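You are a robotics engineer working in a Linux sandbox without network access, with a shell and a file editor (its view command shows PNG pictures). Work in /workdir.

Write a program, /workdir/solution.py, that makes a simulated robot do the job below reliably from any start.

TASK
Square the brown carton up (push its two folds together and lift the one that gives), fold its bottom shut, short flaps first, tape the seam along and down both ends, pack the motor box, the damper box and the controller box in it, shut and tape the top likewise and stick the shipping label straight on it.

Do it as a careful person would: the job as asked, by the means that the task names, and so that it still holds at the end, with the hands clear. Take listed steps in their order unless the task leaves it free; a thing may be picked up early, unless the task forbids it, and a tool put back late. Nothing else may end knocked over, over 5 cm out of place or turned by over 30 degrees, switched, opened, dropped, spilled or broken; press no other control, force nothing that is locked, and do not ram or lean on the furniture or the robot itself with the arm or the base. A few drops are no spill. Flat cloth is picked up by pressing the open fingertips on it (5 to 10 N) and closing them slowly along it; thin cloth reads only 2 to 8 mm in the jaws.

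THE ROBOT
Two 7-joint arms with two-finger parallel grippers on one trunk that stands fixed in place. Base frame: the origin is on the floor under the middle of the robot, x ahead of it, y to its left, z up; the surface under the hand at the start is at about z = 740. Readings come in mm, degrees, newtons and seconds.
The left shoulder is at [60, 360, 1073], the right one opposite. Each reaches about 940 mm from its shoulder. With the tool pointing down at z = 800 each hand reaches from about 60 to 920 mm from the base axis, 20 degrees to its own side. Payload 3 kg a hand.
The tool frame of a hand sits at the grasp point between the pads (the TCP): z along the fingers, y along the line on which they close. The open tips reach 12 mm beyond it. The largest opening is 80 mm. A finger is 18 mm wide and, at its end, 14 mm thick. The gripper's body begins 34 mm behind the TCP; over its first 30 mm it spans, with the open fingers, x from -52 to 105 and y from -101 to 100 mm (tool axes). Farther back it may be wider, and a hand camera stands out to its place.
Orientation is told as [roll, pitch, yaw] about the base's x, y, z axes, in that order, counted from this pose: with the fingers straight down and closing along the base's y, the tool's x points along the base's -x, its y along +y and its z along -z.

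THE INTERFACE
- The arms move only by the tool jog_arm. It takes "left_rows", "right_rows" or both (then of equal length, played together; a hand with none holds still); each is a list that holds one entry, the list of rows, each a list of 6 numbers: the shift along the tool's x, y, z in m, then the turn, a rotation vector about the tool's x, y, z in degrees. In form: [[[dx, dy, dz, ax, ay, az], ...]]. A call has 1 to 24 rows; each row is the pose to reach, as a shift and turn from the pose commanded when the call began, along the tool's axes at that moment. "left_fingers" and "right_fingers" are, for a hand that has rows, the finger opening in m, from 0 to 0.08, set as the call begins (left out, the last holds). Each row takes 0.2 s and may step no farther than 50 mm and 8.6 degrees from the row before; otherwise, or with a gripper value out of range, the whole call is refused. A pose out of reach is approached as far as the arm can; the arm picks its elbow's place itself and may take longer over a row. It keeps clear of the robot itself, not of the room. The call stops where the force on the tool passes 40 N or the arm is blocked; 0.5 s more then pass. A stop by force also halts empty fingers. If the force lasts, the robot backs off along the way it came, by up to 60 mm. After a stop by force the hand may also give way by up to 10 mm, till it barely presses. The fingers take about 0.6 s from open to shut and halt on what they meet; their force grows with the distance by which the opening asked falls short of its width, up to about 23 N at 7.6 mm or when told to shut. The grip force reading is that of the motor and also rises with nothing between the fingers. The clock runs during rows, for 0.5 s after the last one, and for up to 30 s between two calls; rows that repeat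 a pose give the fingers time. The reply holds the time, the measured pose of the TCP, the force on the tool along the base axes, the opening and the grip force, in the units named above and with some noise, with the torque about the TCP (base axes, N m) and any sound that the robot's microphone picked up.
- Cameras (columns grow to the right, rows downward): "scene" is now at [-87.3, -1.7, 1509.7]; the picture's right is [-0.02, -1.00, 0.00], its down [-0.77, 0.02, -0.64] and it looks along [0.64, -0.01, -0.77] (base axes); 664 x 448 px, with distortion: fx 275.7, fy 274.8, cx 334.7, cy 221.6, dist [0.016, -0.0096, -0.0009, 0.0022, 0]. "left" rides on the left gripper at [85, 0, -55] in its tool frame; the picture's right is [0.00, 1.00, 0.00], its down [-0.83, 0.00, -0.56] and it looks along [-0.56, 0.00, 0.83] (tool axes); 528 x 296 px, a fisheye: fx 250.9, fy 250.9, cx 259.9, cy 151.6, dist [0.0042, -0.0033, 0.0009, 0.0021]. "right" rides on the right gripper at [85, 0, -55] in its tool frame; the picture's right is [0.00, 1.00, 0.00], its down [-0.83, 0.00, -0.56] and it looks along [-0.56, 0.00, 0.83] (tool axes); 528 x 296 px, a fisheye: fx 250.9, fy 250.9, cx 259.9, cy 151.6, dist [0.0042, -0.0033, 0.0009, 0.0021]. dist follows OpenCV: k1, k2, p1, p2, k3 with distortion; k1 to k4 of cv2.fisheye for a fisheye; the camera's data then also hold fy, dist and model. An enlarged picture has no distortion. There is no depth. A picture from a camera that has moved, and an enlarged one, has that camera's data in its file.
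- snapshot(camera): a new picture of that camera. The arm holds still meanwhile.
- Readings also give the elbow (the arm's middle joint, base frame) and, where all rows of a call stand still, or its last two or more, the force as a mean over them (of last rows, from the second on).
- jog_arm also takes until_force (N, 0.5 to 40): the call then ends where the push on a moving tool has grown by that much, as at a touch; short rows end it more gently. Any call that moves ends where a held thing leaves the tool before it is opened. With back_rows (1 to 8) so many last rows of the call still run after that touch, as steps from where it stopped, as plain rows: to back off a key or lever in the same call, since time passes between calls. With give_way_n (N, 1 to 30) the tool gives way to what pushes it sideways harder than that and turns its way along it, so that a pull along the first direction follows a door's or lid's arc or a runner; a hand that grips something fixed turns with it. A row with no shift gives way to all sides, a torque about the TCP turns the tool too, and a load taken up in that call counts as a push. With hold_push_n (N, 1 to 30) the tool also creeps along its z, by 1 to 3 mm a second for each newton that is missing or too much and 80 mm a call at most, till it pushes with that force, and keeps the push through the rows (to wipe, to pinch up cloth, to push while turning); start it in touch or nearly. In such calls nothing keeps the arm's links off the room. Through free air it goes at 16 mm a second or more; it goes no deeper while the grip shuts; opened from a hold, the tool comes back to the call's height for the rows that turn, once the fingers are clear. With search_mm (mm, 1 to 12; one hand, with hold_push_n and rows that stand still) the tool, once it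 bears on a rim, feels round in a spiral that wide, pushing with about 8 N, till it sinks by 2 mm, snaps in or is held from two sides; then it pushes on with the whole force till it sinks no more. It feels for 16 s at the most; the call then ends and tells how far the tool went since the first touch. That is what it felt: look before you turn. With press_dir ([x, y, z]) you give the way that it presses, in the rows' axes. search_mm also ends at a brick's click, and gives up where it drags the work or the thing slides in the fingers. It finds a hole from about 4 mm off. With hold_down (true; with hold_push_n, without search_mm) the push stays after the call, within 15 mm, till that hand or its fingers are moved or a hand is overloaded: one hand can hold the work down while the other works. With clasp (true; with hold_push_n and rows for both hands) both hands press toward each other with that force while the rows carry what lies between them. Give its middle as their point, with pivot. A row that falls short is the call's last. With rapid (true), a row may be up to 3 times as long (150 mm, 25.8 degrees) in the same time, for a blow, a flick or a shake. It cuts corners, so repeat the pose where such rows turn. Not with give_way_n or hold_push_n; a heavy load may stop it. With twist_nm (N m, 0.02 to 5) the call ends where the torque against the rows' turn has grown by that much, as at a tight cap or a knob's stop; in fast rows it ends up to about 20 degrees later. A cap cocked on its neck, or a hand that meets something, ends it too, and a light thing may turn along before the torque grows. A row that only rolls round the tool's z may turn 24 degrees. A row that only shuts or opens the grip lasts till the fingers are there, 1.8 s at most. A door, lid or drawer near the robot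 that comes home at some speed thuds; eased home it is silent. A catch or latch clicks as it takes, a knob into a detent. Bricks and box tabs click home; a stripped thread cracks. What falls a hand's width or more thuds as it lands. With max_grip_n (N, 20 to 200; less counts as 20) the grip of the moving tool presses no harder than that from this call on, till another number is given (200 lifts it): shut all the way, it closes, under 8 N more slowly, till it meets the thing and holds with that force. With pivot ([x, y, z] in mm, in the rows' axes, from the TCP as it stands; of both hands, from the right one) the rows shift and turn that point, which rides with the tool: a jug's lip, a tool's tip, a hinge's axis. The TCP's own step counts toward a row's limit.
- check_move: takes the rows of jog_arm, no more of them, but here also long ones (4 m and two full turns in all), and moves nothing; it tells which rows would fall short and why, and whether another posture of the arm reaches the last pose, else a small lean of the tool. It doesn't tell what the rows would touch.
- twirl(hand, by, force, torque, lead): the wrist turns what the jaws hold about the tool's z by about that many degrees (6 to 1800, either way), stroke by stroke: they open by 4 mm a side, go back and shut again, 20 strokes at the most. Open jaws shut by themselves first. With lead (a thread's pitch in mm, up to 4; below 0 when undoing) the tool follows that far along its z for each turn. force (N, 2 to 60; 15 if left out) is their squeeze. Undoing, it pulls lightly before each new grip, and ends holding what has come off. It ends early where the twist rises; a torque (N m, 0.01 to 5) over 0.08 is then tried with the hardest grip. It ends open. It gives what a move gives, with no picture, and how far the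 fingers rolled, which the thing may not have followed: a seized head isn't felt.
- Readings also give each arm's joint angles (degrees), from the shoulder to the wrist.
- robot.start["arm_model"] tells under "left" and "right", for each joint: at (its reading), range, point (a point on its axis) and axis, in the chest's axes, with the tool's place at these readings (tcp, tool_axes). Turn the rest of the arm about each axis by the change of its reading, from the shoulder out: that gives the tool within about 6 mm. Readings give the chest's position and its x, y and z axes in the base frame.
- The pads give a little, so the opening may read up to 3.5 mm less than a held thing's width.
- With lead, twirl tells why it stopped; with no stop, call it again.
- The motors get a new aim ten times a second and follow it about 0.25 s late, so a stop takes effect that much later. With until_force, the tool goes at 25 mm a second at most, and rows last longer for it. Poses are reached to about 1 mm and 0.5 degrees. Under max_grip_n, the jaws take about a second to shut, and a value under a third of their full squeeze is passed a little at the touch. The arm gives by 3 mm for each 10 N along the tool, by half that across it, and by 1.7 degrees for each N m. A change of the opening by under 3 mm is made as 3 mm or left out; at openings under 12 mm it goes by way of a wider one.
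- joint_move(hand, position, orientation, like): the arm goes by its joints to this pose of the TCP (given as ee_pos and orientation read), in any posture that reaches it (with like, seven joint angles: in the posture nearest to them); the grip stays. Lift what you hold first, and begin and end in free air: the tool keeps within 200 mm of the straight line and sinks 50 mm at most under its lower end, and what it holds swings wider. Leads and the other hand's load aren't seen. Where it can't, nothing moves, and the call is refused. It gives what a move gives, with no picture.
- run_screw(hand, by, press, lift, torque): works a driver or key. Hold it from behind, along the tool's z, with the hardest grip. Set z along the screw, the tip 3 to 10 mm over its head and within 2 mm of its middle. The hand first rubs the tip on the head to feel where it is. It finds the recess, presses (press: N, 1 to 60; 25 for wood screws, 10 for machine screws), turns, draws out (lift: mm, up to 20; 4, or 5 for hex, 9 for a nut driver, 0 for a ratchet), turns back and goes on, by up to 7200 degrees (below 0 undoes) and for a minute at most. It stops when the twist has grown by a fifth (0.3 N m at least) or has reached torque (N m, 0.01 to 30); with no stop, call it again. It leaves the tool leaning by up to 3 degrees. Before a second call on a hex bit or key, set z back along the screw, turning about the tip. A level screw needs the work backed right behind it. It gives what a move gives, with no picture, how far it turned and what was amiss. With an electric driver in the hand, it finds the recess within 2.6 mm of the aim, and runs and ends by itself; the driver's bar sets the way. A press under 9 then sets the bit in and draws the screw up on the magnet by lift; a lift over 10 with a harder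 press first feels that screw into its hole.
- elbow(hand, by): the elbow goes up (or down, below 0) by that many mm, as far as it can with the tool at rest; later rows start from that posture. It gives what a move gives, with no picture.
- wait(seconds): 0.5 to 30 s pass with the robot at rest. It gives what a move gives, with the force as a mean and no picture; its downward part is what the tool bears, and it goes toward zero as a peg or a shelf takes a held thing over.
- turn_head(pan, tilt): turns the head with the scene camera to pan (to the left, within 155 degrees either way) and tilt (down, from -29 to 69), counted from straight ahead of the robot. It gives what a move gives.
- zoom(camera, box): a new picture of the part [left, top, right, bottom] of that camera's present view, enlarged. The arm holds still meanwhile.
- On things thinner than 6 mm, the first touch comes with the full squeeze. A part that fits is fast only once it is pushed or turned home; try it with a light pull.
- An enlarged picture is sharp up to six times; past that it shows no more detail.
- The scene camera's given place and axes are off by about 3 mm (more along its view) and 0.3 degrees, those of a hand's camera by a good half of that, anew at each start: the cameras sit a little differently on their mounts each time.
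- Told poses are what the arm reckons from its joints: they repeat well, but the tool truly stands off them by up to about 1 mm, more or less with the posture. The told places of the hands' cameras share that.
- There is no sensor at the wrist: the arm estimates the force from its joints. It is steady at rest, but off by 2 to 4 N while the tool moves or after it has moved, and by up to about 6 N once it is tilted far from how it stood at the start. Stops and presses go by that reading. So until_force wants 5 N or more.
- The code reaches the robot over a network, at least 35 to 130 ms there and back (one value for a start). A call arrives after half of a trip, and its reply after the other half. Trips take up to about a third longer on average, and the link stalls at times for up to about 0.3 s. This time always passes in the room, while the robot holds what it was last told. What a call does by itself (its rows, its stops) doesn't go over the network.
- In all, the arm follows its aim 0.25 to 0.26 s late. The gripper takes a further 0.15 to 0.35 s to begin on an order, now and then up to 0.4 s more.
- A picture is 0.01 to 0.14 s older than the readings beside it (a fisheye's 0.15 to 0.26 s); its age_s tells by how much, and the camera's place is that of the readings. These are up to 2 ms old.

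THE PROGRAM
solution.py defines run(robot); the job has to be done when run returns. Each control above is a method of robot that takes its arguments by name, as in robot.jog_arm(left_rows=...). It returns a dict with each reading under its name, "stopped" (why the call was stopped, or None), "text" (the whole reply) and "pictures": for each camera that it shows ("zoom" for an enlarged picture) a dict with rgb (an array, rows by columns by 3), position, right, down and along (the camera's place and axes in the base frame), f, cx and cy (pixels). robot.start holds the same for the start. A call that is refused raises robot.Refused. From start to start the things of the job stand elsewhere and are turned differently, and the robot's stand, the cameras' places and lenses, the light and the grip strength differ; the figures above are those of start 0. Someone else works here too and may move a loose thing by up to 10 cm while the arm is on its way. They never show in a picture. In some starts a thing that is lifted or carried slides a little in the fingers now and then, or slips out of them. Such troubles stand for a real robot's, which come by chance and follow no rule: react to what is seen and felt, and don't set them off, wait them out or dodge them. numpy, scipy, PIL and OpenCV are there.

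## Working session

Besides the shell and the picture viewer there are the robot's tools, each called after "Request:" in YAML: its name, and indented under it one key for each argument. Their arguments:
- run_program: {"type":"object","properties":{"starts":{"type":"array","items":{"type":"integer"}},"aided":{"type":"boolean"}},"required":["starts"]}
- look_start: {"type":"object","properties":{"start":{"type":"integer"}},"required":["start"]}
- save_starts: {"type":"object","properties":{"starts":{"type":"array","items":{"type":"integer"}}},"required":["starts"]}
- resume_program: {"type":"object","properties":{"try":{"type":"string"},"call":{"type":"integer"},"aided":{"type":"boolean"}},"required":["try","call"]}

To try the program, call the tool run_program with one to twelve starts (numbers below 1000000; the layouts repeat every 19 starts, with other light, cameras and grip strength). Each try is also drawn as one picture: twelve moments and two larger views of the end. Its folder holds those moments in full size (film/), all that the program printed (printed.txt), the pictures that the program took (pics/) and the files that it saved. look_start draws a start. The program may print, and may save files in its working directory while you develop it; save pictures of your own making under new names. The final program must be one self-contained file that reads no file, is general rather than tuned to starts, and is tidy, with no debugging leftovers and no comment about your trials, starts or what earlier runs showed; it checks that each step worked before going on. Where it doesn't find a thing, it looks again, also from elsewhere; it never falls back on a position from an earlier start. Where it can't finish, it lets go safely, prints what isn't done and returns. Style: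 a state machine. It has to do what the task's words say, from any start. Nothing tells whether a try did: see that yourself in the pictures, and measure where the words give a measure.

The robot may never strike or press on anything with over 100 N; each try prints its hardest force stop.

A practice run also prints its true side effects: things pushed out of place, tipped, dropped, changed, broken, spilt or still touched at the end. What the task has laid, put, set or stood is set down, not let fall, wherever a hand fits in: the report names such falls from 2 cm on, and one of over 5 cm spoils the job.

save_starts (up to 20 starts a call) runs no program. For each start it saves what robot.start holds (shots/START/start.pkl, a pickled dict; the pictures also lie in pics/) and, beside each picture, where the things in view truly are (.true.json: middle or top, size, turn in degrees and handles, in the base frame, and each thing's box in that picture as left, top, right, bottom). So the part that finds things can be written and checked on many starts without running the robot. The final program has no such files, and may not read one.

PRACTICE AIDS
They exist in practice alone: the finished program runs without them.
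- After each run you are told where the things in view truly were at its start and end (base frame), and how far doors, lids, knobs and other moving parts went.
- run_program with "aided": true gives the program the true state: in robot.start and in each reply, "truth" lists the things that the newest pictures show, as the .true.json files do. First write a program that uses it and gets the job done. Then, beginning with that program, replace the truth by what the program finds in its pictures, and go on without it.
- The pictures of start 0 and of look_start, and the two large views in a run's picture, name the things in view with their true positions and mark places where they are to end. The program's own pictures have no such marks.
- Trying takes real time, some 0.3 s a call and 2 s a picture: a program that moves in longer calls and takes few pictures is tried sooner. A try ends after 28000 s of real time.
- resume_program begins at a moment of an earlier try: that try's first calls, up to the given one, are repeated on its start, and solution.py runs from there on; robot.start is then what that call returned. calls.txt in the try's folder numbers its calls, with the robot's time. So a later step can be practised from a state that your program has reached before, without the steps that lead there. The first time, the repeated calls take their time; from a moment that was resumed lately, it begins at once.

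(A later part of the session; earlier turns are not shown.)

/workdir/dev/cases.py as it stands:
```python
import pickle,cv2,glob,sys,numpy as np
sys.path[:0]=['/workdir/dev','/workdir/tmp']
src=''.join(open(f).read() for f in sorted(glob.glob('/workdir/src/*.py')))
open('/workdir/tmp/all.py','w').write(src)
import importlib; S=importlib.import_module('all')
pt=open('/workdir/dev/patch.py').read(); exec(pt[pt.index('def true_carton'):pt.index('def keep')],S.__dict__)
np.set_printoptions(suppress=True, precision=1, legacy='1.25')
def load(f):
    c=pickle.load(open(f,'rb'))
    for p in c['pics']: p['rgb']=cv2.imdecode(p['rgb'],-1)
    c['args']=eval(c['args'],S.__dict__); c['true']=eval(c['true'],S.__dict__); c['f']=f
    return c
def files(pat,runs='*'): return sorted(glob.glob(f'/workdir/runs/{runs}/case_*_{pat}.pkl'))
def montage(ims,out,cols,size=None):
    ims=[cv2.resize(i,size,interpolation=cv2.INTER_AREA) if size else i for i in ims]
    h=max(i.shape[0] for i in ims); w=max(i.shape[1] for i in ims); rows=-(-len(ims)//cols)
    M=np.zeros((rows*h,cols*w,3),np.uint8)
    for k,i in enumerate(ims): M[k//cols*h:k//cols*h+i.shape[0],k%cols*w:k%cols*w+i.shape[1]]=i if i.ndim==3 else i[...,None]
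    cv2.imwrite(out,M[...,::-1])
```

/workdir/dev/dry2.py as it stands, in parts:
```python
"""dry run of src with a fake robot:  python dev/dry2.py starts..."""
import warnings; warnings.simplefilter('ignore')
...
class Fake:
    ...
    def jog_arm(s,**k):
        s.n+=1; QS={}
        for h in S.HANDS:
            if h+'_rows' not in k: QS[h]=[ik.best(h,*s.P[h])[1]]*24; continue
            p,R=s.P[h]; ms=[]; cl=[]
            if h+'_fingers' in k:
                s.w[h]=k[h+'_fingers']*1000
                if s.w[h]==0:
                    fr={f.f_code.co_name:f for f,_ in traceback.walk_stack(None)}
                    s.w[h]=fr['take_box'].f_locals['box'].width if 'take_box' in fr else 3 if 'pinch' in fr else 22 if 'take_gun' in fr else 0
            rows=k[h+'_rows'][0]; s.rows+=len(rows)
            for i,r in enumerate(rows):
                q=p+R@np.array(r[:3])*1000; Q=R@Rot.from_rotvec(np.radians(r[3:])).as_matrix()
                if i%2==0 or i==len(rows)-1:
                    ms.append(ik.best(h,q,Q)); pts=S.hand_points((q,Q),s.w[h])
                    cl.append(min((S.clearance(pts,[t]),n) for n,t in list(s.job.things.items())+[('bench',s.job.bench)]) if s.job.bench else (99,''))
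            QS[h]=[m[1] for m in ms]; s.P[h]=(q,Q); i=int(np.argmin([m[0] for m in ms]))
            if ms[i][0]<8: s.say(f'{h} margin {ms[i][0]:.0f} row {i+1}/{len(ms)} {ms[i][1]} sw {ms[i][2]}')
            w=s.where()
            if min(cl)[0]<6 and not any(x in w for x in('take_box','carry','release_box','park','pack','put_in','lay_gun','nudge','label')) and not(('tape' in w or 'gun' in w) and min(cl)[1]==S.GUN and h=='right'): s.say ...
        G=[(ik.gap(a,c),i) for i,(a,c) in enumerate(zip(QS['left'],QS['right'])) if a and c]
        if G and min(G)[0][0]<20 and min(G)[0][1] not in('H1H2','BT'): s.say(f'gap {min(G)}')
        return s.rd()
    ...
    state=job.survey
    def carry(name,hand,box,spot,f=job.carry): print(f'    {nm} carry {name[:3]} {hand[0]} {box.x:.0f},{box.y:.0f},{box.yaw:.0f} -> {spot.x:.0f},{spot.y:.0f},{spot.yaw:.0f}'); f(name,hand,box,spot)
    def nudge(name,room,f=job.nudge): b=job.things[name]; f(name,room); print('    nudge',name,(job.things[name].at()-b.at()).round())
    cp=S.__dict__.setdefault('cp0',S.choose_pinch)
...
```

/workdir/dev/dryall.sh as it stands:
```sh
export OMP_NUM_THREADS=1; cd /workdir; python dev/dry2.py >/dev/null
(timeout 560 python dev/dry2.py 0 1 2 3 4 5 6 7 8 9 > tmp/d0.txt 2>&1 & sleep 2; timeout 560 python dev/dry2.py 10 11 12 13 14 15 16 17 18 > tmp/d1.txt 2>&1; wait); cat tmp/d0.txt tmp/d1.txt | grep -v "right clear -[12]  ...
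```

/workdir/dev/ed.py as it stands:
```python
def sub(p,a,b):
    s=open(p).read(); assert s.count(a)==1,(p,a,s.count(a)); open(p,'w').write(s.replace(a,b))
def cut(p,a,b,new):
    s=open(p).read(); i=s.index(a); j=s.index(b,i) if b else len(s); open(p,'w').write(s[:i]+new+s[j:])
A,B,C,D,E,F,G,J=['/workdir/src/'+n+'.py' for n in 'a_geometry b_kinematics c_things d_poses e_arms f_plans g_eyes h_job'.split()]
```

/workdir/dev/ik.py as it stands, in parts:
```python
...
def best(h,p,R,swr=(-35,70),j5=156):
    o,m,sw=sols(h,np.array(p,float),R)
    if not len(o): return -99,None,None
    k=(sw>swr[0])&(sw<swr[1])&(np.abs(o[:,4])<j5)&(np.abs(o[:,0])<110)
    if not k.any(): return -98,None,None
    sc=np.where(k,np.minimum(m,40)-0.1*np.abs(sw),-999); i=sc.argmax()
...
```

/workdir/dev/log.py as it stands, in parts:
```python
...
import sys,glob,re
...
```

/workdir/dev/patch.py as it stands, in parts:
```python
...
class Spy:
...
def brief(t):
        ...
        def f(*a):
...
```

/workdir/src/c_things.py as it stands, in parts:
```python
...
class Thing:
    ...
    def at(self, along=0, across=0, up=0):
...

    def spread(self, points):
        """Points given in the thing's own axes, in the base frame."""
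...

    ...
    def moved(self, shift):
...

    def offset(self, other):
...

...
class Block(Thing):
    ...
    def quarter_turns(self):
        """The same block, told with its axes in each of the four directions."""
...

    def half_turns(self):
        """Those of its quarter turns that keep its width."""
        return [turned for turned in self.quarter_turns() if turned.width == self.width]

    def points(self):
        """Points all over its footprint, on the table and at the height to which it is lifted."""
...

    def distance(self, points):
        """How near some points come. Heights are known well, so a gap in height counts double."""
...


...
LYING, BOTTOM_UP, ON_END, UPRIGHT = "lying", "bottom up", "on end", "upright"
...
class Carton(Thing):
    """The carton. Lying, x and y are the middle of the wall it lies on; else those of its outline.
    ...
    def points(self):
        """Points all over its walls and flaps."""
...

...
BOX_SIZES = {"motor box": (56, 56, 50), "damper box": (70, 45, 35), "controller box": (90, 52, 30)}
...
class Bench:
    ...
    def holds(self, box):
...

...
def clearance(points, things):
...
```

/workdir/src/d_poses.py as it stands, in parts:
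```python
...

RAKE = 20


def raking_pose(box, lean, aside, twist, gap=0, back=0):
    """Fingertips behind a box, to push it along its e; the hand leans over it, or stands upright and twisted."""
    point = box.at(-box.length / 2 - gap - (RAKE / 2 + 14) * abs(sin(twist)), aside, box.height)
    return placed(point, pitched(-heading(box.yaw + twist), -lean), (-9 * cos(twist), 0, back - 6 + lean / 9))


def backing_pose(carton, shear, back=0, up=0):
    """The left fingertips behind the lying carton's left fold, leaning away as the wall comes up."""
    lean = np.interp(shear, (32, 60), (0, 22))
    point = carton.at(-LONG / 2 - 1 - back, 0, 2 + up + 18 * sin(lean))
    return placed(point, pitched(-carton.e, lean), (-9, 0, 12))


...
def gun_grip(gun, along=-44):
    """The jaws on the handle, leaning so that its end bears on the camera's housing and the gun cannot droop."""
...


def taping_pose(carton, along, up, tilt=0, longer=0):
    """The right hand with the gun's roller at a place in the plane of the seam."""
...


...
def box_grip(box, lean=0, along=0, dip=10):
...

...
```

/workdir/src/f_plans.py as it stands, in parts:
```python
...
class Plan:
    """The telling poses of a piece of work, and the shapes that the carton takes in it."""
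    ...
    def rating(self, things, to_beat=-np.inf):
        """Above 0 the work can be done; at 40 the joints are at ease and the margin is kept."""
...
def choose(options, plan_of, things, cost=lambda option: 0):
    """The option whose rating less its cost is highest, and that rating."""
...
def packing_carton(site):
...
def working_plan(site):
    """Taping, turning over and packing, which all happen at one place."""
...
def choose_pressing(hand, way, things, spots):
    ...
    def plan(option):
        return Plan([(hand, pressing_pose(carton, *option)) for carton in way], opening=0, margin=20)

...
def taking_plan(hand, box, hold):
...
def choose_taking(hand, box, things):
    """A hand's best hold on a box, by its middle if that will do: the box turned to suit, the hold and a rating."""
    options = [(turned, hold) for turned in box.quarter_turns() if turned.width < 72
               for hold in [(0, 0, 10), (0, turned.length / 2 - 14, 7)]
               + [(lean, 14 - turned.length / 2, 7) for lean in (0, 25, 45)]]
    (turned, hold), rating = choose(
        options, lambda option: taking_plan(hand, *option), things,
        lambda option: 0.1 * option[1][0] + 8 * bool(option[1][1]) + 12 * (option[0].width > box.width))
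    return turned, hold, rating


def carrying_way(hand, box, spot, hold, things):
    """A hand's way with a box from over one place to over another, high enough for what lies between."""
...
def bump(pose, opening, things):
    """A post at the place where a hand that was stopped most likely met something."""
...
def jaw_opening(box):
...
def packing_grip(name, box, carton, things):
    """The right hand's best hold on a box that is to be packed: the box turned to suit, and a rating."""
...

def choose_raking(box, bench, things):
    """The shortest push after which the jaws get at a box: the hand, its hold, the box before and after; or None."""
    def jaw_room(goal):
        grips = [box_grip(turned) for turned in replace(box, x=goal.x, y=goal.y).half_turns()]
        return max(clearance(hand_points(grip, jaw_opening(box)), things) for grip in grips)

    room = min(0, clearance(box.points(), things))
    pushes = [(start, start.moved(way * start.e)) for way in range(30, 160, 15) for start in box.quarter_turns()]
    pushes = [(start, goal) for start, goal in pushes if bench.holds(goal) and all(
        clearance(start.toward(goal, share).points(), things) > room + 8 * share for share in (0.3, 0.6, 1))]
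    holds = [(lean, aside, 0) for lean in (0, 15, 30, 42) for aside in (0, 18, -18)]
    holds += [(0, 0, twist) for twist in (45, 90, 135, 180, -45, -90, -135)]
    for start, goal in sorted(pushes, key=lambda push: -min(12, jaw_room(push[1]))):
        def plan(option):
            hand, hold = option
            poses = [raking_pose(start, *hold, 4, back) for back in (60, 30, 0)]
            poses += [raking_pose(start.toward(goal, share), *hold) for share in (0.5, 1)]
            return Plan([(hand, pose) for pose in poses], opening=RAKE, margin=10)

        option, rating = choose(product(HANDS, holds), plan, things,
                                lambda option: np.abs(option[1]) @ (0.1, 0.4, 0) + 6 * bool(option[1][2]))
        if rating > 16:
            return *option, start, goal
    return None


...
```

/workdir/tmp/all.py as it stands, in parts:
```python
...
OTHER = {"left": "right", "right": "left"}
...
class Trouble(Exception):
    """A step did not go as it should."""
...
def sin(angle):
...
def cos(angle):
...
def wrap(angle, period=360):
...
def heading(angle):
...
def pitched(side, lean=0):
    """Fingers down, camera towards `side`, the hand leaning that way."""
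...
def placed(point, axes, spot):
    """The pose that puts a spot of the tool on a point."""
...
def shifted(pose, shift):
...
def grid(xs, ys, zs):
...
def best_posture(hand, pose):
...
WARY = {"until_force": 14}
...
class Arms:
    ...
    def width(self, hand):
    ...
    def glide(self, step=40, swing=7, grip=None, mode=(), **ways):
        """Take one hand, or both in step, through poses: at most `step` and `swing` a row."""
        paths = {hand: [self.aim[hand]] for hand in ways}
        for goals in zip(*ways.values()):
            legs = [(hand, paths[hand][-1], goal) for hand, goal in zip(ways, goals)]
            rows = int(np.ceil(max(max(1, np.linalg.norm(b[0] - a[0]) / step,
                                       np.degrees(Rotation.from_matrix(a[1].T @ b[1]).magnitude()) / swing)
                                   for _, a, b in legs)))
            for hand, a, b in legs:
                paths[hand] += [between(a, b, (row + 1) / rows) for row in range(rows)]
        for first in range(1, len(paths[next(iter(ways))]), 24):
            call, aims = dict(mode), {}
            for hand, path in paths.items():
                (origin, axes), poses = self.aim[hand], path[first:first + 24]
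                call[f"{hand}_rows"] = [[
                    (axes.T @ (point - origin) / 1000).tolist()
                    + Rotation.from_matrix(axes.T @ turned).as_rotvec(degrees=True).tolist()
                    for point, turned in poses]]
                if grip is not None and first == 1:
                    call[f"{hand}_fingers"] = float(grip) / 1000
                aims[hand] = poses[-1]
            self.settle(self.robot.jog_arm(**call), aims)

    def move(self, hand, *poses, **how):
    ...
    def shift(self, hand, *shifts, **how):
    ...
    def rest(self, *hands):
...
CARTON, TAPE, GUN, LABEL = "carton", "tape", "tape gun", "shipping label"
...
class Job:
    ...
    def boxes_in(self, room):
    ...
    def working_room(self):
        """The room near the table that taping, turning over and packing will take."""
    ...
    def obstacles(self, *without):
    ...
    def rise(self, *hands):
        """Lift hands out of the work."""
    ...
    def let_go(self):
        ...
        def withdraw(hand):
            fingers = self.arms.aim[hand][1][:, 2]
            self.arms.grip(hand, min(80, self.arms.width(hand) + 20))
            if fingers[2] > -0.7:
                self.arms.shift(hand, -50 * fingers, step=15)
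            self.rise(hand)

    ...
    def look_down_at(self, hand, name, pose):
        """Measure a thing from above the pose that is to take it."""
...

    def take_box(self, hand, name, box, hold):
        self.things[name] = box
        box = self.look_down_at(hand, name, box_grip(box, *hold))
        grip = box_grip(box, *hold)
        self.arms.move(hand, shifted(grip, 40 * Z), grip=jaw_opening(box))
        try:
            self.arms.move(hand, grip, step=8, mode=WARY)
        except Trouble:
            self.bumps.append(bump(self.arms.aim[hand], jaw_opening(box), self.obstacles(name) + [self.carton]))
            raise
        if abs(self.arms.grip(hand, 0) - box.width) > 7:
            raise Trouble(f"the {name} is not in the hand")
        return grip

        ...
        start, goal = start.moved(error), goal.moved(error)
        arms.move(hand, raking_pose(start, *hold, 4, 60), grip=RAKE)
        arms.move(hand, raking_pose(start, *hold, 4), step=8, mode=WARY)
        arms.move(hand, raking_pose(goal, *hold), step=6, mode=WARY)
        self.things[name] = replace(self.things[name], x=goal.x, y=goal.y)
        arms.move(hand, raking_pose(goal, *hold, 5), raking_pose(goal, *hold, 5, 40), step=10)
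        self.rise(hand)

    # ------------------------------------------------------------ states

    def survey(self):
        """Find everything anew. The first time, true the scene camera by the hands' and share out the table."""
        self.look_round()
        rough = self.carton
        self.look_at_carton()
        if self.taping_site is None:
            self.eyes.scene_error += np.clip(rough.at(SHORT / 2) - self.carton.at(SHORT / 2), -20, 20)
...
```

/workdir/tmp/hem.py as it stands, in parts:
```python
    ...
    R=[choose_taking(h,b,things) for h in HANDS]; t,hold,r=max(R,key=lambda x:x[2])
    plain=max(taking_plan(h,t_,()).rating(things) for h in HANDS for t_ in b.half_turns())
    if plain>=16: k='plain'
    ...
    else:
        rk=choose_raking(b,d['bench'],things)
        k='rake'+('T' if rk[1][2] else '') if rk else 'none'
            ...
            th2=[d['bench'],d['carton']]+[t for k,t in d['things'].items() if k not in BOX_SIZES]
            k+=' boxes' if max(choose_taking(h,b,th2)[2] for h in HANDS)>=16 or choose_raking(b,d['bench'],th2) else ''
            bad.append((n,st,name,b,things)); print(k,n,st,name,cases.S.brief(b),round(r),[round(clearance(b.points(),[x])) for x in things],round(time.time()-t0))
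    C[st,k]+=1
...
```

```bash
cd /workdir && python - <<'E'
import sys; sys.path.insert(0,'dev')
from ed import *
cut(D,'RAKE = 20','def backing_pose','''def raking_pose(box, lean, aside, twist, gap=0, back=0):
    """Shut fingertips behind a box, to push it along its e; the hand leans over it, or stands upright and twisted."""
    point = box.at(-box.length / 2 - gap - 14 * abs(sin(twist)), aside, box.height)
    return placed(point, pitched(-heading(box.yaw + twist), -lean), (-9 * cos(twist), 0, back - 6 + lean / 9))


''')
sub(C,'''    def half_turns(self):
        """Those of its quarter turns that keep its width."""
        return [turned for turned in self.quarter_turns() if turned.width == self.width]
''','''    def lengthwise(self):
        """Those of its quarter turns in which e lies along its longer side."""
        return [turned for turned in self.quarter_turns() if turned.width <= turned.length]
''')
s=open(F).read().replace('half_turns','lengthwise').replace('opening=RAKE','opening=0').replace('(0, 18, -18)','(0, 10, -10)').replace('option[0].width > box.width','option[0].width > option[0].length'); open(F,'w').write(s)
sub(F,"def choose_raking(box, bench, things):","def choose_raking(box, bench, things, least):")
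sub(F,"if rating > 16:","if rating > least:")
sub(E,'call[f"{hand}_fingers"] = float(grip) / 1000','call[f"{hand}_fingers"] = min(80.0, grip) / 1000')
sub(J,"self.arms.grip(hand, min(80, self.arms.width(hand) + 20))","self.arms.grip(hand, self.arms.width(hand) + 20)")
cut(J,'    def take_box','    # ------------------------------------------------------------ states','''    def reach_for(self, name, hand, pose, opening):
        """Go the last of the way to a box warily. A place where the hand is stopped is avoided from then on."""
        try:
            self.arms.move(hand, pose, step=8, mode=WARY)
        except Trouble:
            self.bumps.append(bump(self.arms.aim[hand], opening, self.obstacles(name) + [self.carton]))
            raise

    def take_box(self, hand, name, box, hold):
        self.things[name] = box
        box = self.look_down_at(hand, name, box_grip(box, *hold))
        grip = box_grip(box, *hold)
        self.arms.move(hand, shifted(grip, 40 * Z), grip=jaw_opening(box))
        self.reach_for(name, hand, grip, jaw_opening(box))
        if abs(self.arms.grip(hand, 0) - box.width) > 7:
            raise Trouble(f"the {name} is not in the hand")
        return grip

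    def release_box(self, hand, box):
        self.arms.grip(hand, box.width + 13)
        self.arms.shift(hand, 20 * Z, step=8)
        self.bumps = []

    def park(self, names, room):
        """Move one of some boxes, or else one that hems them in, out of the room that is needed now."""
        span = range(-100, 101, 25)
        near = np.vstack([self.things[name].spread(grid(span, span, (0,))) for name in names])
        neighbours = [name for name in self.boxes_in(near) if name not in names]
        for least, (boxes, kept_free) in product((16, 4), ((names, room), (neighbours, np.vstack([room, near])))):
            if (any(self.carry_off(name, kept_free, least) for name in boxes)
                    or any(self.nudge(name, least) for name in boxes)):
                return
        raise Trouble("a box is hemmed in")

    def carry_off(self, name, room, least):
        """Carry a box out of some room, if that can be done; best to where it is handy later."""
        things = self.obstacles(name) + [self.carton]
        ways = [(hand, *choose_taking(hand, self.things[name], things)) for hand in ("right", "left")]
        ways = sorted((way for way in ways if way[3] > least), key=lambda way: -min(25, way[3]))
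        later = np.vstack([room, self.working_room()])
        demands = (later, 25, True), (later, 10, True), (later, 10, False), (room, 10, False)
        for demand, (hand, box, hold, _) in product(demands, ways):
            spot = self.free_spot(name, hand, box, hold, *demand)
            if spot:
                self.carry(name, hand, box, hold, spot)
                return True
        return False

    def free_spot(self, name, hand, box, hold, room, least, handy):
        bench, things = self.bench, self.obstacles(name) + [self.carton]
        packing = packing_carton(self.taping_site), self.obstacles(name)
        others = [self.things[other] for other in BOX_SIZES if other in self.things and other != name]
        spots = [replace(box, x=x, y=y, yaw=yaw) for x in bench.front + np.arange(40, 420, 15)
                 for y in bench.left - np.arange(30, 880, 15) for yaw in range(-135, 181, 45)
                 if hand == "right" or y > -150]
        spots.sort(key=lambda spot: spot.offset(box) + 0.2 * abs(wrap(spot.yaw - box.yaw)))
        for spot in spots:
            outline = spot.points()
            if (bench.holds(spot) and spot.distance(room) > 22 and clearance(outline, others) > 30
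                    and clearance(outline, things) > 14 and taking_plan(hand, spot, hold).rating(things, least) > least
                    and (not handy or packing_grip(name, spot, *packing)[1] > 22)):
                return spot
        return None

    def carry(self, name, hand, box, hold, spot):
        self.arms.rest(OTHER[hand])
        grip, goal = self.take_box(hand, name, box, hold), box_grip(spot, *hold)
        way = carrying_way(hand, self.things[name], spot, hold, self.obstacles(name) + [self.carton])
        self.put_back = lambda: self.arms.move(hand, way[0], grip, step=15)
        self.arms.move(hand, *way, shifted(goal, 12 * Z), step=25)
        self.arms.move(hand, goal, step=4)
        self.put_back = None
        self.release_box(hand, spot)
        self.things[name] = spot
        self.rise(hand)

    def nudge(self, name, least):
        """Push a box that the jaws cannot get at away from what hems it in, if that can be done."""
        arms = self.arms
        raking = choose_raking(self.things[name], self.bench, self.obstacles(name) + [self.carton], least)
        if raking is None:
            return False
        hand, hold, start, goal = raking
        arms.rest(OTHER[hand])
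        error = self.look_down_at(hand, name, raking_pose(start, *hold)).at() - start.at()
        start, goal = start.moved(error), goal.moved(error)
        arms.move(hand, raking_pose(start, *hold, 4, 60), grip=0)
        self.reach_for(name, hand, raking_pose(start, *hold, 4), 0)
        self.reach_for(name, hand, raking_pose(goal, *hold), 0)
        arms.move(hand, raking_pose(goal, *hold, 5), raking_pose(goal, *hold, 5, 40), step=10)
        self.things[name] = replace(self.things[name], x=goal.x, y=goal.y)
        self.rise(hand)
        self.look_down_at(hand, name, raking_pose(goal, *hold))
        return True

''')
s=open('tmp/hem.py').read().replace("choose_raking(b,d['bench'],things)","choose_raking(b,d['bench'],things,16)").replace("choose_raking(b,d['bench'],th2)","choose_raking(b,d['bench'],th2,16)").replace('half_turns','lengthwise').replace("            bad.append","            k+=' low' if r>4 or choose_raking(b,d['bench'],things,4) else ''\n            bad.append"); open('tmp/hem.py','w').write(s)
s=open('dev/dry2.py').read()
s=s.replace("def carry(name,hand,box,spot,f=job.carry): print(f'    {nm} carry {name[:3]} {hand[0]} ","def carry(name,hand,box,hold,spot,f=job.carry): print(f'    {nm} carry {name[:3]} {hand[0]} {hold} ").replace("f(name,hand,box,spot)","f(name,hand,box,hold,spot)").replace("f(name,room); print('    nudge',name,(job.things[name].at()-b.at()).round())","r=f(name,room); print('    nudge',name,(job.things[name].at()-b.at()).round()); return r").replace("'nudge','label'","'nudge','label','reach_for'")
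open('dev/dry2.py','w').write(s)
E
export OMP_NUM_THREADS=1; timeout 300 python tmp/hem.py 1 12; grep -n "RAKE\|box_grips" src/*.py
```

```text
35
none 2 pack motor box B(712.4 -106.3 -69.8 56 56 50 0) 0 [10, 48, 367, 118, 259, 288] 3
none low 2 pack motor box B(719.4 -5.6 -68.4 56 56 50 0) 13 [10, 95, 466, 26, 359, 226] 2
none 6 pack controller box B(732.1 -43.6 85.0 90 52 30 0) -73 [165, 11, 482, 9, 67, 116] 4
none 12 clear_table controller box B(580.7 148.2 87.7 90 52 30 0) -20 [29, 147, 621, 11, 267, 83] 2
none 13 pack controller box B(689.8 87.9 205.0 90 52 30 0) -47 [33, 190, 610, 5, 510, 113] 3
none low 14 pack controller box B(776.9 -65.4 -11.8 90 52 30 0) -34 [135, 60, 431, 36, 183, 121] 7
none 2 pack controller box B(502.5 67.9 118.8 90 52 30 0) -17 [100, 134, 519, 9, 88, 437] 6
none 6 clear_table controller box B(741.8 26.5 66.7 90 52 30 0) -57 [90, 100, 546, 9, 71, 109] 4
none low 14 pack controller box B(781.4 -74.7 19.8 90 52 30 0) 13 [131, 32, 421, 35, 182, 140] 5
none 12 clear_table controller box B(586.9 38.0 102.2 90 52 30 0) -9 [136, 39, 507, 5, 191, 88] 4
none 8 pack controller box B(748.0 161.9 -7.1 90 52 30 0) -20 [24, 281, 675, 6, 171, 65] 2
[(('clear_table', 'ext0'), 12), (('clear_table', 'ext0L'), 13), (('clear_table', 'ext25'), 9), (('clear_table', 'ext45'), 3), (('clear_table', 'ext45L'), 1), (('clear_table', 'none'), 3), (('clear_table', 'plain'), 159), (('clear_table', 'rake'), 5), (('clear_table', 'rakeT'), 6), (('pack', 'ext0'), 12), (('pack', 'ext0L'), 10), (('pack', 'ext25'), 5), (('pack', 'ext25L'), 2), (('pack', 'ext45'), 3), (('pack', 'none'), 5), (('pack', 'none low'), 3), (('pack', 'plain'), 147), (('pack', 'rake'), 6), (('pack', 'rakeT'), 5)]
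```

```bash
cd /workdir && bash dev/dryall.sh; uniq tmp/d.txt | grep -v "slide C"
```

```text
== 0
    clear_table carry mot r (0, 0, 10) 436,66,-10 -> 727,-348,180
    clear_table carry dam r (0, 0, 10) 429,164,29 -> 712,-543,90
== 1
    clear_table carry mot r (0, 0, 10) 488,56,5 -> 381,240,0
    clear_table carry dam r (0, 0, 10) 441,167,-55 -> 441,-555,-90
    slow clear_table 18
    tape:1712 approach:1317 JM gap (-4, 'WA', 'EF') [([ 447., -207., 1075.]), ([ 555., -492.,  919.])]
    tape:1712 use_gun:1732 gap ((16, 'WA', 'EF'), 0)
    tape:1712 lay_tape:1784 right margin 8 row 5/6 [-30, -23, 3, 166, 52, 102, -23] sw -1
    tape:1712 lay_tape:1787 right margin 7 row 1/13 [-34, -24, 5, 167, 52, 103, -24] sw -2
    tape:1712 lay_tape:1787 right clear -4 bench
    fold_short_flaps:1675 right clear 5 bench
    tape:1712 lay_tape:1781 right margin 8 row 5/5 [-33, -18, 8, 166, 53, 99, -28] sw -2
    tape:1712 lay_tape:1782 right margin 6 row 6/9 [-32, -18, 3, 168, 50, 98, -29] sw -1
== 2
    slow survey 19
    clear_table carry mot r (0, 0, 10) 395,-21,-89 -> 358,38,-90
    clear_table carry dam r (0, 0, 10) 545,-29,-150 -> 673,-442,-135
== 3
    clear_table carry con r (0, 0, 10) 579,-68,-105 -> 511,-591,180
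    stand_carton:1632 left clear -1 bench
== 4
    clear_table carry mot r (0, 0, 10) 558,91,-10 -> 458,166,0
    clear_table carry con r (0, -31.0, 7) 571,240,25 -> 593,241,45
    tape:1712 approach:1317 JM gap (-4, 'H1H2', 'FW') [([ 474., -247., 1075.]), ([ 618., -445.,  919.])]
== 5
    clear_table carry mot r (0, 0, 10) 487,-45,40 -> 683,104,-45
    clear_table carry dam r (0, 0, 10) 477,50,-48 -> 458,-571,-45
    pack carry con r (0, 0, 10) 582,103,-95 -> 578,104,-135
== 6
    clear_table carry mot r (0, 0, 10) 601,-18,-78 -> 688,103,-90
    tape:1712 use_gun:1737 right margin 8 row 11/11 [-7, 58, -1, 38, 70, 105, 79] sw -1
    nudge controller box [-60.  -0.   0.]
== 7
    slow survey 15
    clear_table carry mot r (0, 0, 10) 551,136,15 -> 540,250,0
    clear_table carry con r (0, 0, 10) 435,158,15 -> 495,-485,90
    tape:1712 approach:1317 JM gap (33, 'WA', 'EF') [([ 461., -107., 1075.]), ([ 558., -399.,  919.])]
    tape:1712 lay_tape:1781 right margin 5 row 5/5 [-10, -35, 5, 169, 72, 96, -8] sw -3
    tape:1712 lay_tape:1782 right margin 2 row 6/9 [-7, -38, -1, 172, 69, 94, -8] sw 1
    tape:1712 lay_tape:1784 right margin 4 row 6/6 [-6, -26, 2, 170, 72, 90, -17] sw -1
    tape:1712 lay_tape:1787 right margin -1 row 3/13 [-14, -33, 5, 175, 68, 95, -17] sw -3
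    roll_over:1811 left clear 5 shipping label
    pack carry dam r (0, 0, 10) 424,312,-85 -> 420,295,-90
    pack:1836 approach:1317 right JM margin (6.923202480506067, [62, 56, 2, 37, -10, 103, -28], 2) [ 420.1  269.5 1019. ]
== 8
    stand_carton:1636 left margin 7 row 3/3 [42, 63, -1, 37, 2, 66, -4] sw -1
    stand_carton:1637 left margin 7 row 1/3 [42, 62, -1, 38, 2, 65, -4] sw -1
    clear_table carry mot r (0, 0, 10) 545,-4,-5 -> 540,28,0
    tape:1712 use_gun:1737 right margin 8 row 12/12 [-10, 58, 10, 38, 61, 101, 80] sw 9
== 9
    clear_table carry mot r (0, 0, 10) 505,66,148 -> 800,-472,180
    clear_table carry dam r (0, 0, 10) 451,221,-70 -> 500,-397,0
    nudge controller box [ 0. 30.  0.]
    clear_table carry con l (25, -31.0, 7) 600,196,-90 -> 560,248,45
== 10
    clear_table carry mot r (0, 0, 10) 476,1,-15 -> 572,153,-45
    clear_table carry dam r (0, -21.0, 7) 389,153,-102 -> 482,-537,-90
    tape:1712 approach:1317 JM gap (22, 'WA', 'EF') [([ 520., -302., 1075.]), ([ 516., -638.,  919.])]
== 11
    clear_table carry con r (0, 0, 10) 573,-67,-25 -> 602,39,180
    pack carry dam r (0, 0, 10) 603,140,140 -> 572,144,135
== 12
    slow survey 16
    clear_table carry mot r (45, -14.0, 7) 385,-161,-170 -> 370,-21,180
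    clear_table carry con r (25, -31.0, 7) 539,103,-75 -> 715,-456,90
    tape:1712 approach:1317 JM gap (-10, 'WA', 'EF') [([ 534., -282., 1075.]), ([ 536., -591.,  919.])]
    tape:1712 use_gun:1732 gap ((8, 'WA', 'EF'), 0)
== 13
    nudge controller box [ -51. -141.    0.]
    clear_table carry con r (0, 0, 10) 562,-133,-110 -> 616,49,180
    clear_table carry mot r (25, -14.0, 7) 490,-39,-80 -> 496,-491,-90
== 14
    clear_table carry mot r (0, 0, 10) 570,-35,-132 -> 525,115,-90
    clear_table carry dam r (0, 21.0, 7) 613,76,-85 -> 630,100,-45
    clear_table carry con r (0, -31.0, 7) 719,-75,122 -> 825,-395,90
    stand_carton:1636 left margin 7 row 3/3 [43, 62, -1, 38, 2, 65, -4] sw -1
    stand_carton:1637 left margin 8 row 1/3 [43, 62, -1, 38, 2, 65, -4] sw -1
== 15
    clear_table carry mot r (0, 0, 10) 507,-22,170 -> 508,-463,180
    nudge controller box [-30.  -1.   0.]
    clear_table carry con r (0, 0, 10) 583,60,-88 -> 643,77,180
== 16
    clear_table carry mot r (0, 0, 10) 479,96,52 -> 626,169,135
    clear_table carry con r (0, 0, 10) 581,79,135 -> 761,-326,90
    pack carry dam r (0, 0, 10) 528,216,-90 -> 536,199,-90
== 17
    slow survey 19
    clear_table carry mot r (0, -14.0, 7) 641,-124,135 -> 510,90,135
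    clear_table carry con r (0, 0, 10) 463,-68,-105 -> 405,-30,180
    tape:1712 approach:1317 JM gap (18, 'WA', 'EF') [([ 474., -302., 1075.]), ([ 462., -642.,  919.])]
== 18
    slow survey 19
    clear_table carry mot r (0, 0, 10) 328,94,-40 -> 456,246,-45
    clear_table carry dam r (0, 0, 10) 358,198,55 -> 621,-549,90
    nudge controller box [20. 22.  0.]
    slow clear_table 32
    clear_table carry con r (0, -31.0, 7) 493,153,48 -> 396,-399,135
    slow clear_table 19
    square:1600 left margin 3 row 5/5 [7, -50, 0, 171, 11, 56, -74] sw 0
    tape:1712 lay_tape:1781 right margin 4 row 5/5 [-16, -37, 0, 170, 63, 101, -10] sw 0
    tape:1712 lay_tape:1782 right margin 2 row 6/9 [-19, -39, 0, 172, 61, 102, -11] sw 0
    tape:1712 lay_tape:1784 right margin 3 row 6/6 [-14, -28, -1, 171, 63, 95, -18] sw 0
    tape:1712 lay_tape:1787 right margin -1 row 3/13 [-25, -34, 5, 175, 59, 101, -20] sw -3
    tape:1712 lay_tape:1787 right clear -4 bench
    roll_over:1811 left clear 3 shipping label
    nudge controller box [0. 0. 0.]
    pack carry con l (25, -31.0, 7) 396,-399,-45 -> 396,111,-135
```

```bash
cd /workdir && grep -h "ratings\|== start" tmp/d0.txt tmp/d1.txt | paste - - | sed 's/C(//g; s/lying[^>]*->/->/; s/bott[a-z ]*//g' | cut -c1-230; sed -n '/def gap/,$p' dev/ik.py; python - <<'E'
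import pickle
s=pickle.load(open('/workdir/shots/0/start.pkl','rb')); m=s['arm_model']['right']; print([j['range'] for j in (m['joints'] if 'joints' in m else m)] )
E
```

```text
== start 0 front 342 left 312 leaf 763 gun G(559.9 -456.7 12.5) lab L(687.6 156.0 217.5 75)	    583.2 -58.7 -103.0 -> 502.0 -20 -75 lying  567.0 -120 -35 567.0 -120 25 14.6s ratings [32, 31, 10]
== start 1 front 341 left 300 leaf 706 gun G(598.3 -472.7 1.2) lab L(679.2 145.8 196.2 75)	    435.9 -110.0 -87.0 -> 481.0 -60 -75 lying  506.0 -180 -35 506.0 -180 25 13.9s ratings [32, 33, 5]
== start 2 front 288 left 203 leaf 750 gun G(521.4 -572.0 3.8) lab L(596.3 96.9 175.0 75)	    425.4 -193.8 -91.0 -> 425.4 -193.8 -91.0 l 552.7 -220 -35 552.7 -220 25 18.7s ratings [12, 32, 14]
== start 3 front 441 left 159 leaf 829 gun G(716.8 -629.8 1.2) lab L(759.9 33.7 190.0 75)	    593.7 -268.5 -89.0 -> 621.2 -260 -85 lying 586.2 -280 -35 586.2 -280 20 5.2s ratings [39, 39, 18]
== start 4 front 388 left 316 leaf 873 gun G(657.2 -418.7 11.2) lab L(754.3 133.4 185.0 75)	    582.8 -85.3 -70.0 -> 548.0 -60 -85 lying  533.0 -220 -35 533.0 -220 25 11.8s ratings [35, 34, 11]
== start 5 front 388 left 164 leaf 848 gun G(605.5 -641.7 15.0) lab L(698.2 -27.3 165.0 75)	    607.3 -259.2 -85.0 -> 487.7 -180 -85 lying 552.7 -280 -35 552.7 -280 20 11.7s ratings [26, 40, 16]
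== start 6 front 483 left 163 leaf 954 gun G(712.9 -619.0 -7.5) lab L(825.7 -11.7 175.0 75)	    758.7 -227.9 -91.0 -> 622.6 -240 -85 lying 627.6 -280 -35 627.6 -280 10 3.6s ratings [39, 31, 13]
== start 7 front 335 left 355 leaf 777 gun G(600.7 -378.8 2.5) lab L(637.8 175.3 185.0 75)	    512.6 -43.9 -84.0 -> 455.1 -20 -75 lying  520.1 -80 -75 520.1 -80 25 15.2s ratings [29, 24, 0]
== start 8 front 485 left 208 leaf 873 gun G(750.1 -621.8 3.8) lab L(833.8 79.8 150.0 75)	    712.6 -214.9 -107.0 -> 645.3 -220 -85 lying 630.3 -260 -45 630.3 -260 10 4.4s ratings [40, 33, 13]
== start 9 front 385 left 308 leaf 853 gun G(596.3 -452.8 31.2) lab L(707.3 155.1 173.8 75)	    635.9 -90.6 -77.0 -> 525.0 0 -75 lying 2  570.0 -100 -35 570.0 -100 25 12.3s ratings [32, 28, 9]
== start 10 front 337 left 213 leaf 811 gun G(560.0 -618.7 1.2) lab L(615.9 40.7 182.5 75)	    612.1 -229.4 -75.0 -> 436.8 -120 -75 lying 581.8 -280 -35 581.8 -280 20 14.9s ratings [24, 38, 18]
== start 11 front 427 left 204 leaf 887 gun G(667.9 -625.3 0) lab L(724.3 68.0 186.2 75)	    586.7 -274.8 -95 -> 587.2 -260 -95 lying 592.2 -280 -35 592.2 -280 20 6.3s ratings [38, 37, 19]
== start 12 front 330 left 204 leaf 796 gun G(583.4 -584.9 -15.0) lab L(655.8 73.9 215.0 75)	    592.1 -214.2 -141.0 -> 530.3 -200 -95 lying 595.3 -260 -35 595.3 -260 20 15.6s ratings [28, 38, 19]
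== start 13 front 441 left 154 leaf 906 gun G(658.8 -644.7 0.0) lab L(748.0 -0.4 180.0 75)	    719.8 -244.4 -137.0 -> 581.2 -260 -95 lying 586.2 -280 -35 586.2 -280 20 6.8s ratings [35, 39, 18]
== start 14 front 485 left 160 leaf 957 gun G(720.1 -592.2 10.0) lab L(794.9 61.9 205.0 75)	    588.4 -303.8 -75.0 -> 604.7 -200 -85 lying 629.7 -260 -45 629.7 -260 10 4.2s ratings [38, 33, 12]
== start 15 front 438 left 212 leaf 905 gun G(660.5 -564.8 10.0) lab L(770.5 59.0 185.0 75)	    726.8 -153.4 -93.0 -> 578.1 -140 -85 lying 583.1 -200 -35 583.1 -200 25 7.9s ratings [38, 31, 18]
== start 16 front 391 left 259 leaf 872 gun G(594.9 -523.3 20.0) lab L(707.2 41.0 170.0 75)	    529.1 -111.1 -83.0 -> 510.6 -100 -75 lying 555.6 -200 -35 555.6 -200 25 12.0s ratings [32, 35, 13]
== start 17 front 290 left 165 leaf 748 gun G(505.1 -622.1 2.5) lab L(593.6 11.1 180.0 75)	    469.7 -232.8 -90.0 -> 470.5 -240 -95 lying 535.5 -280 -35 535.5 -280 20 18.6s ratings [17, 39, 14]
== start 18 front 281 left 306 leaf 693 gun G(505.2 -469.7 23.8) lab L(612.7 129.2 216.2 75)	    519.2 -69.4 -86.0 -> 421.0 0 -75 lying 2  506.0 -120 -35 506.0 -120 25 18.6s ratings [26, 24, 0]
def gap(ql,qr):
    L,R=fk('left',ql),fk('right',qr)
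    return min((round(segd(L[a],L[b],R[c],R[d])-r-s),a+b,c+d) for a,b,r in CAPS for c,d,s in CAPS)
def mirq(q): return [-q[0],q[1],-q[2],q[3],-q[4],q[5],-q[6]]Traceback (most recent call last):
  File "<stdin>", line 2, in <module>
TypeError: string indices must be integers, not 'str'
```

```bash
cd /workdir && grep -n "CAPS\|def fk" -A3 dev/ik.py | head -40; python - <<'E'
import pickle
s=pickle.load(open('/workdir/shots/0/start.pkl','rb')); m=s['arm_model']['right']; print(m.keys()); print([v['range'] for k,v in m.items() if isinstance(v,dict) and 'range' in v] or [j['range'] for k in m if isinstance(m[k],list) and isinstance(m[k][0],dict) for j in m[k]])
E
python - <<'E'
import sys,glob; sys.path.insert(0,'/workdir/dev')
import cases; from all import *
import ik
L=eval(open('/workdir/tmp/layouts.txt').read())
for n,site in((7,Carton(520,-80,25,UPRIGHT)),(18,Carton(506,-120,25,UPRIGHT)),(1,Carton(506,-180,25,UPRIGHT)),(12,Carton(595,-260,20,UPRIGHT))):
    D=L[n]; things=[D['bench'],D['things'][GUN],D['things'][LABEL]]
    P=working_plan(site); print(n,round(clearance(P.points(),things)),[(i,round(Plan([m]).rating(things))) for i,m in enumerate(P.moves) if Plan([m]).rating(things)<15])
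    for key in((-70,3.5,50),(-131,0,50),(-115,-48,50),(-150,-48,50),(-170,-20,40),(-170,60,25),(-150,-48,40),(-150,0,30)):
        print('  ',key,ik.best('right',*taping_pose(site,*key)))
E
```

```text
43:def fk(h,q):
44-    """q in right-arm convention (as best() gives). link points"""
45-    R3=_R('z',q[0])@_R('y',q[1])@_R('z',q[2]); E=SH+R3@np.array([82.5,0,316]); U=SH+R3@np.array([0,0,250.])
46-    R4=R3@_R('y',q[3]); F=E+R4@np.array([-82.5,0,100]); W=E+R4@np.array([-82.5,0,384])
--
51:CAPS=[('S','U',65),('U','E',65),('E','F',65),('F','W',60),('W','A',50),('A','B',48),('H1','H2',33),('B','T',15),('B','C',18)]
52-def segd(a,b,c,d):
53-    t=np.linspace(0,1,12)[:,None]; return np.linalg.norm((a+(b-a)*t)[:,None]-(c+(d-c)*t)[None],axis=2).min()
54-def gap(ql,qr):
--
56:    return min((round(segd(L[a],L[b],R[c],R[d])-r-s),a+b,c+d) for a,b,r in CAPS for c,d,s in CAPS)
57-def mirq(q): return [-q[0],q[1],-q[2],q[3],-q[4],q[5],-q[6]]
dict_keys(['at', 'range', 'point', 'axis', 'slides', 'tcp', 'tool_axes'])
[]
7 5 [(0, 1), (1, 3), (4, 12), (7, 0), (8, 4), (17, 10), (31, 9)]
   (-70, 3.5, 50) (11.874290370350309, [8, -12, -7, 162, 76, 83, -22], 1)
   (-131, 0, 50) (2.5986746132865903, [-7, -21, 2, 171, 71, 88, -23], -1)
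   (-115, -48, 50) (6.815536518268374, [3, -7, -5, 167, 74, 83, -32], 1)
   (-150, -48, 50) (1.7840924564802378, [-14, -12, 8, 172, 71, 86, -34], -2)
   (-170, -20, 40) (1.8563298327638904, [-11, -24, 6, 172, 69, 89, -12], -3)
   (-170, 60, 25) (12.598688068155923, [-2, -32, 1, 161, 66, 93, 20], -1)
   (-150, -48, 40) (5.43268530019148, [1, -14, -3, 169, 70, 83, -17], 1)
   (-150, 0, 30) (10.813687683431567, [-11, -22, 11, 163, 70, 90, 4], -4)
18 5 [(0, 0), (1, 2), (7, 0), (8, 3), (17, 8)]
   (-70, 3.5, 50) (10.103981875023067, [-8, -14, 1, 164, 69, 89, -23], 0)
   (-131, 0, 50) (1.7389312105956662, [-15, -23, 0, 172, 62, 92, -24], 0)
   (-115, -48, 50) (5.515264170878481, [-15, -8, 4, 168, 66, 86, -34], -1)
   (-150, -48, 50) (1.0609877612569392, [-23, -12, 7, 173, 61, 89, -35], -1)
   (-170, -20, 40) (1.0477022887608882, [-17, -25, 1, 173, 59, 93, -14], 0)
   (-170, 60, 25) (11.679735927131816, [-14, -34, 4, 162, 61, 101, 18], -2)
   (-150, -48, 40) (4.499118320386941, [-25, -15, 14, 170, 64, 90, -20], -4)
   (-150, 0, 30) (9.22751320498378, [-14, -24, 6, 165, 63, 94, 2], -2)
1 10 [(0, 5), (1, 7), (7, 5), (8, 8), (14, 14), (18, 15)]
   (-70, 3.5, 50) (13.14874539908007, [-29, -12, 10, 161, 60, 96, -26], -2)
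   (-131, 0, 50) (6.541213646763936, [-33, -18, 5, 167, 51, 99, -29], -2)
   (-115, -48, 50) (9.050757072277605, [-28, -5, 4, 165, 54, 90, -35], 0)
   (-150, -48, 50) (6.0987272618356485, [-64, -10, 36, 168, 51, 96, -40], -6)
   (-170, -20, 40) (9.185695155084943, [92, 38, -118, 165, 57, 122, -35], -33)
   (-170, 60, 25) (18.69121354790923, [106, 43, -133, 155, 59, 131, -4], -34)
   (-150, -48, 40) (8.072938908694852, [-26, -12, 2, 166, 51, 92, -22], 0)
   (-150, 0, 30) (12.707447058200472, [-29, -20, 8, 161, 53, 100, -2], -3)
12 20 []
   (-70, 3.5, 50) (28.2822315107189, [36, 3, -61, 146, 59, 98, -24], -2)
   (-131, 0, 50) (21.35651647676059, [-45, -4, 13, 153, 52, 98, -28], -1)
   (-115, -48, 50) (23.806553603474185, [-26, 6, -3, 150, 54, 93, -32], 0)
   (-150, -48, 50) (20.385919730739914, [6, 4, -39, 154, 51, 95, -35], -3)
   (-170, -20, 40) (20.92410627443121, [-55, -6, 23, 153, 49, 99, -18], -2)
   (-170, 60, 25) (30.176695188616435, [-40, -14, 12, 144, 52, 108, 10], -3)
   (-150, -48, 40) (23.09432344058189, [20, 1, -50, 151, 51, 94, -20], -1)
   (-150, 0, 30) (27.500042288388784, [-26, -6, 0, 146, 51, 99, 0], 0)
```

```bash
cd /workdir && python - <<'E'
import pickle
s=pickle.load(open('/workdir/shots/0/start.pkl','rb')); m=s['arm_model']['right']; print(m['range'])
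E
for r in 083_start75 083_start64 083_start58; do python dev/log.py $r -q | grep "lay_tape" | sed -n '1,14p' | sed 's/ F\[[^]]*\]//' | cut -c1-110; echo; done | grep -o "q\[.*\]" | awk -F, '{printf "%s ",$4}'; echo; python dev/log.py 083_start75 -q | grep -B3 -A12 "lay_label.*stopped" | cut -c1-200
```

```text
[[-164.0, 164.0], [-99.0, 99.0], [-164.0, 164.0], [6.0, 174.0], [-164.0, 164.0], [-33.0, 179.0], [-209.0, 119.0]]
90 95 98 98 108 136 136 134 154 161 162 161 157 156 80 86 90 90 101 139 139 129 152 159 160 159 155 154 94 98 102 102 112 133 133 136 156 162 163 163 158 157 
      held shipping [-2, -50, 78] yaw -54.0 tilt 0 c [619.0, 131.0, 815.0] z [814.0, 816.0]
443 lay_label:1860 | r [586,104,838] F[-4,-4,4] w30 q[-5,55,48,104,-125,25,4]
      held shipping [-2, -20, 42] yaw -54.0 tilt 0 c [620.0, 132.0, 822.0] z [815.0, 828.0]
445 lay_label:1861 | r [587,105,841] F[-1,-2,6] w0 q[-5,54,48,104,-126,25,5] !! stopped in row 1 (right hand): the force on the tool passed its limit at 40 N
446 let_go:2008 let_go:1340 | r [586,105,839] F[0,-1,3] w20 q[-5,54,48,104,-126,25,5]
447 let_go:2008 rise:1322 | r [586,105,1046] F[0,-2,3] w20 q[-16,31,60,111,-83,21,-25]
448 J let_go:2008 let_go:1340 | r [430,-500,1120] F[-1,-1,0] w20 q[-6,-30,-12,140,-7,69,-60]
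== survey 448
    spot_carton  C(500.8 -124.3 23.2 upright 92.2 90 90 90 90 True) 0.3s
      true C(491.0 -119.5 25.0 upright 92.5 90.4 90.4 92.9 93.8 False)
450 J survey:1518 view:1355 | r [514,-271,1120] F[-1,-1,0] w20 q[10,-17,-2,130,8,67,-89]
451 J survey:1518 view:1355 | l [475,21,1119] F[1,0,0] w60 q[48,-7,-10,122,5,60,-44]
    see_carton  C(491.8 -119.4 25.8 upright 91.2 90 90 90 90 True) 0.4s
      true C(491.0 -119.5 25.0 upright 92.5 90.4 90.4 92.9 93.8 False)
    see_label  None 0.2s
== lay_label 453
```

```bash
cd /workdir && cat > tmp/site.py <<'E'
import sys,glob,time; sys.path.insert(0,'/workdir/dev')
import cases; from all import *
import ik
L=eval(open('/workdir/tmp/layouts.txt').read())
for n in map(int,sys.argv[1:]):
    D=L[n]; things=[D['bench'],D['things'][GUN],D['things'][LABEL]]; t=time.time()
    g=D['things'][GUN]
    for up in(150,0): print('  gun',ik.best('right',*shifted(gun_grip(g),up*Z)),best_posture('right',shifted(gun_grip(g),up*Z)).round())
    options = [Carton(x, y, yaw, BOTTOM_UP) for x in np.arange(D['bench'].front + 145, 680, 20) for y in range(-280, -60, 20) for yaw in (10, 15, 20, 25,30,35,40)]
    site,r=choose(options, working_plan, things, lambda site: 0.02 * (site.y + 280))
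    P=working_plan(site); print(n,cases.S.brief(site)[:24],round(r),'clear',round(clearance(P.points(),things)),[(i,round(Plan([m]).rating(things))) for i,m in enumerate(P.moves) if Plan([m]).rating(things)<15],round(time.time()-t))
E
OMP_NUM_THREADS=1 python tmp/site.py 0 1 4 7 9 12 18
```

```text
  gun (28.35526930926906, [77, 27, -89, 146, 70, 35, -80], -27) [ 15.  -1. -28. 151.  30.  15. -54.]
  gun (38.30629099659046, [-2, 27, -5, 136, 93, 8, -110], -2) [  36.   36.  -43.  137.  100.   27. -106.]
0 C(567.0 -120 30 bottom u 15 clear 16 [] 13
  gun (33.83937462803206, [68, 29, -80, 140, 69, 33, -66], -29) [  81.  -28. -103.  142.  -54.   22.   20.]
  gun (43.122170211538304, [22, 34, -29, 131, 94, 16, -92], -16) [-81.  52.  53. 131. -98.  26.  48.]
1 C(506.0 -80 35 bottom up 10 clear 7 [(0, 10), (1, 12), (7, 10), (8, 13), (14, 10), (18, 12), (25, 12)] 13
  gun (40.03348210603079, [26, 14, -33, 134, 38, 21, -50], -7) [ 58.  29. -67. 131.  64.  34. -66.]
  gun (40.470963982621846, [3, 34, -6, 125, 68, 7, -78], -3) [ 43.  48. -47. 123.  93.  32. -86.]
4 C(533.0 -220 25 bottom u 11 clear 7 [(0, 12), (1, 15), (7, 13), (14, 12), (18, 13), (29, 11)] 10
  gun (31.384992699354314, [84, 33, -83, 143, 72, 33, -58], -33) [-90.  21.  79. 145. -53.  19.  30.]
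  gun (40.91313011547134, [26, 32, -20, 132, 97, 8, -88], -11) [ -72.   51.   54.  134. -103.   29.   62.]
7 C(500.1 -80 35 bottom up 7 clear 5 [(0, 9), (1, 11), (4, 15), (7, 9), (8, 12), (14, 10), (18, 11), (29, 7)] 13
  gun (38.78057392405714, [59, 27, -76, 135, 65, 43, -95], -26) [ -7.   7.  -8. 139.  34.  25. -76.]
  gun (43.24425549852813, [-11, 30, 0, 131, 66, 13, -106], 0) [  14.   33.  -25.  129.   79.   24. -112.]
9 C(550.0 -80 35 bottom up 13 clear 13 [(9, 13), (14, 13), (18, 14)] 11
  gun (36.95084288881, [55, 33, -78, 137, 70, 35, -60], -32) [  72.  -35. -103.  138.  -64.   29.   32.]
  gun (43.415137000974795, [4, 34, -21, 128, 88, 10, -83], -12) [-85.  49.  48. 128. -95.  23.  54.]
12 C(595.3 -260 20 bottom u 19 clear 20 [] 14
  gun (22.70835531115418, [84, 26, -101, 151, 69, 40, -96], -26) [-19.  -6.   1. 155.  37.  21. -76.]
  gun (31.6754431046742, [-35, 25, 22, 142, 85, 3, -125], 9) [  25.   29.  -37.  143.   97.   26. -124.]
18 C(506.0 -140 30 bottom u 7 clear 7 [(0, 7), (1, 9), (7, 8), (8, 11), (14, 10), (18, 11), (31, 12)] 16
```

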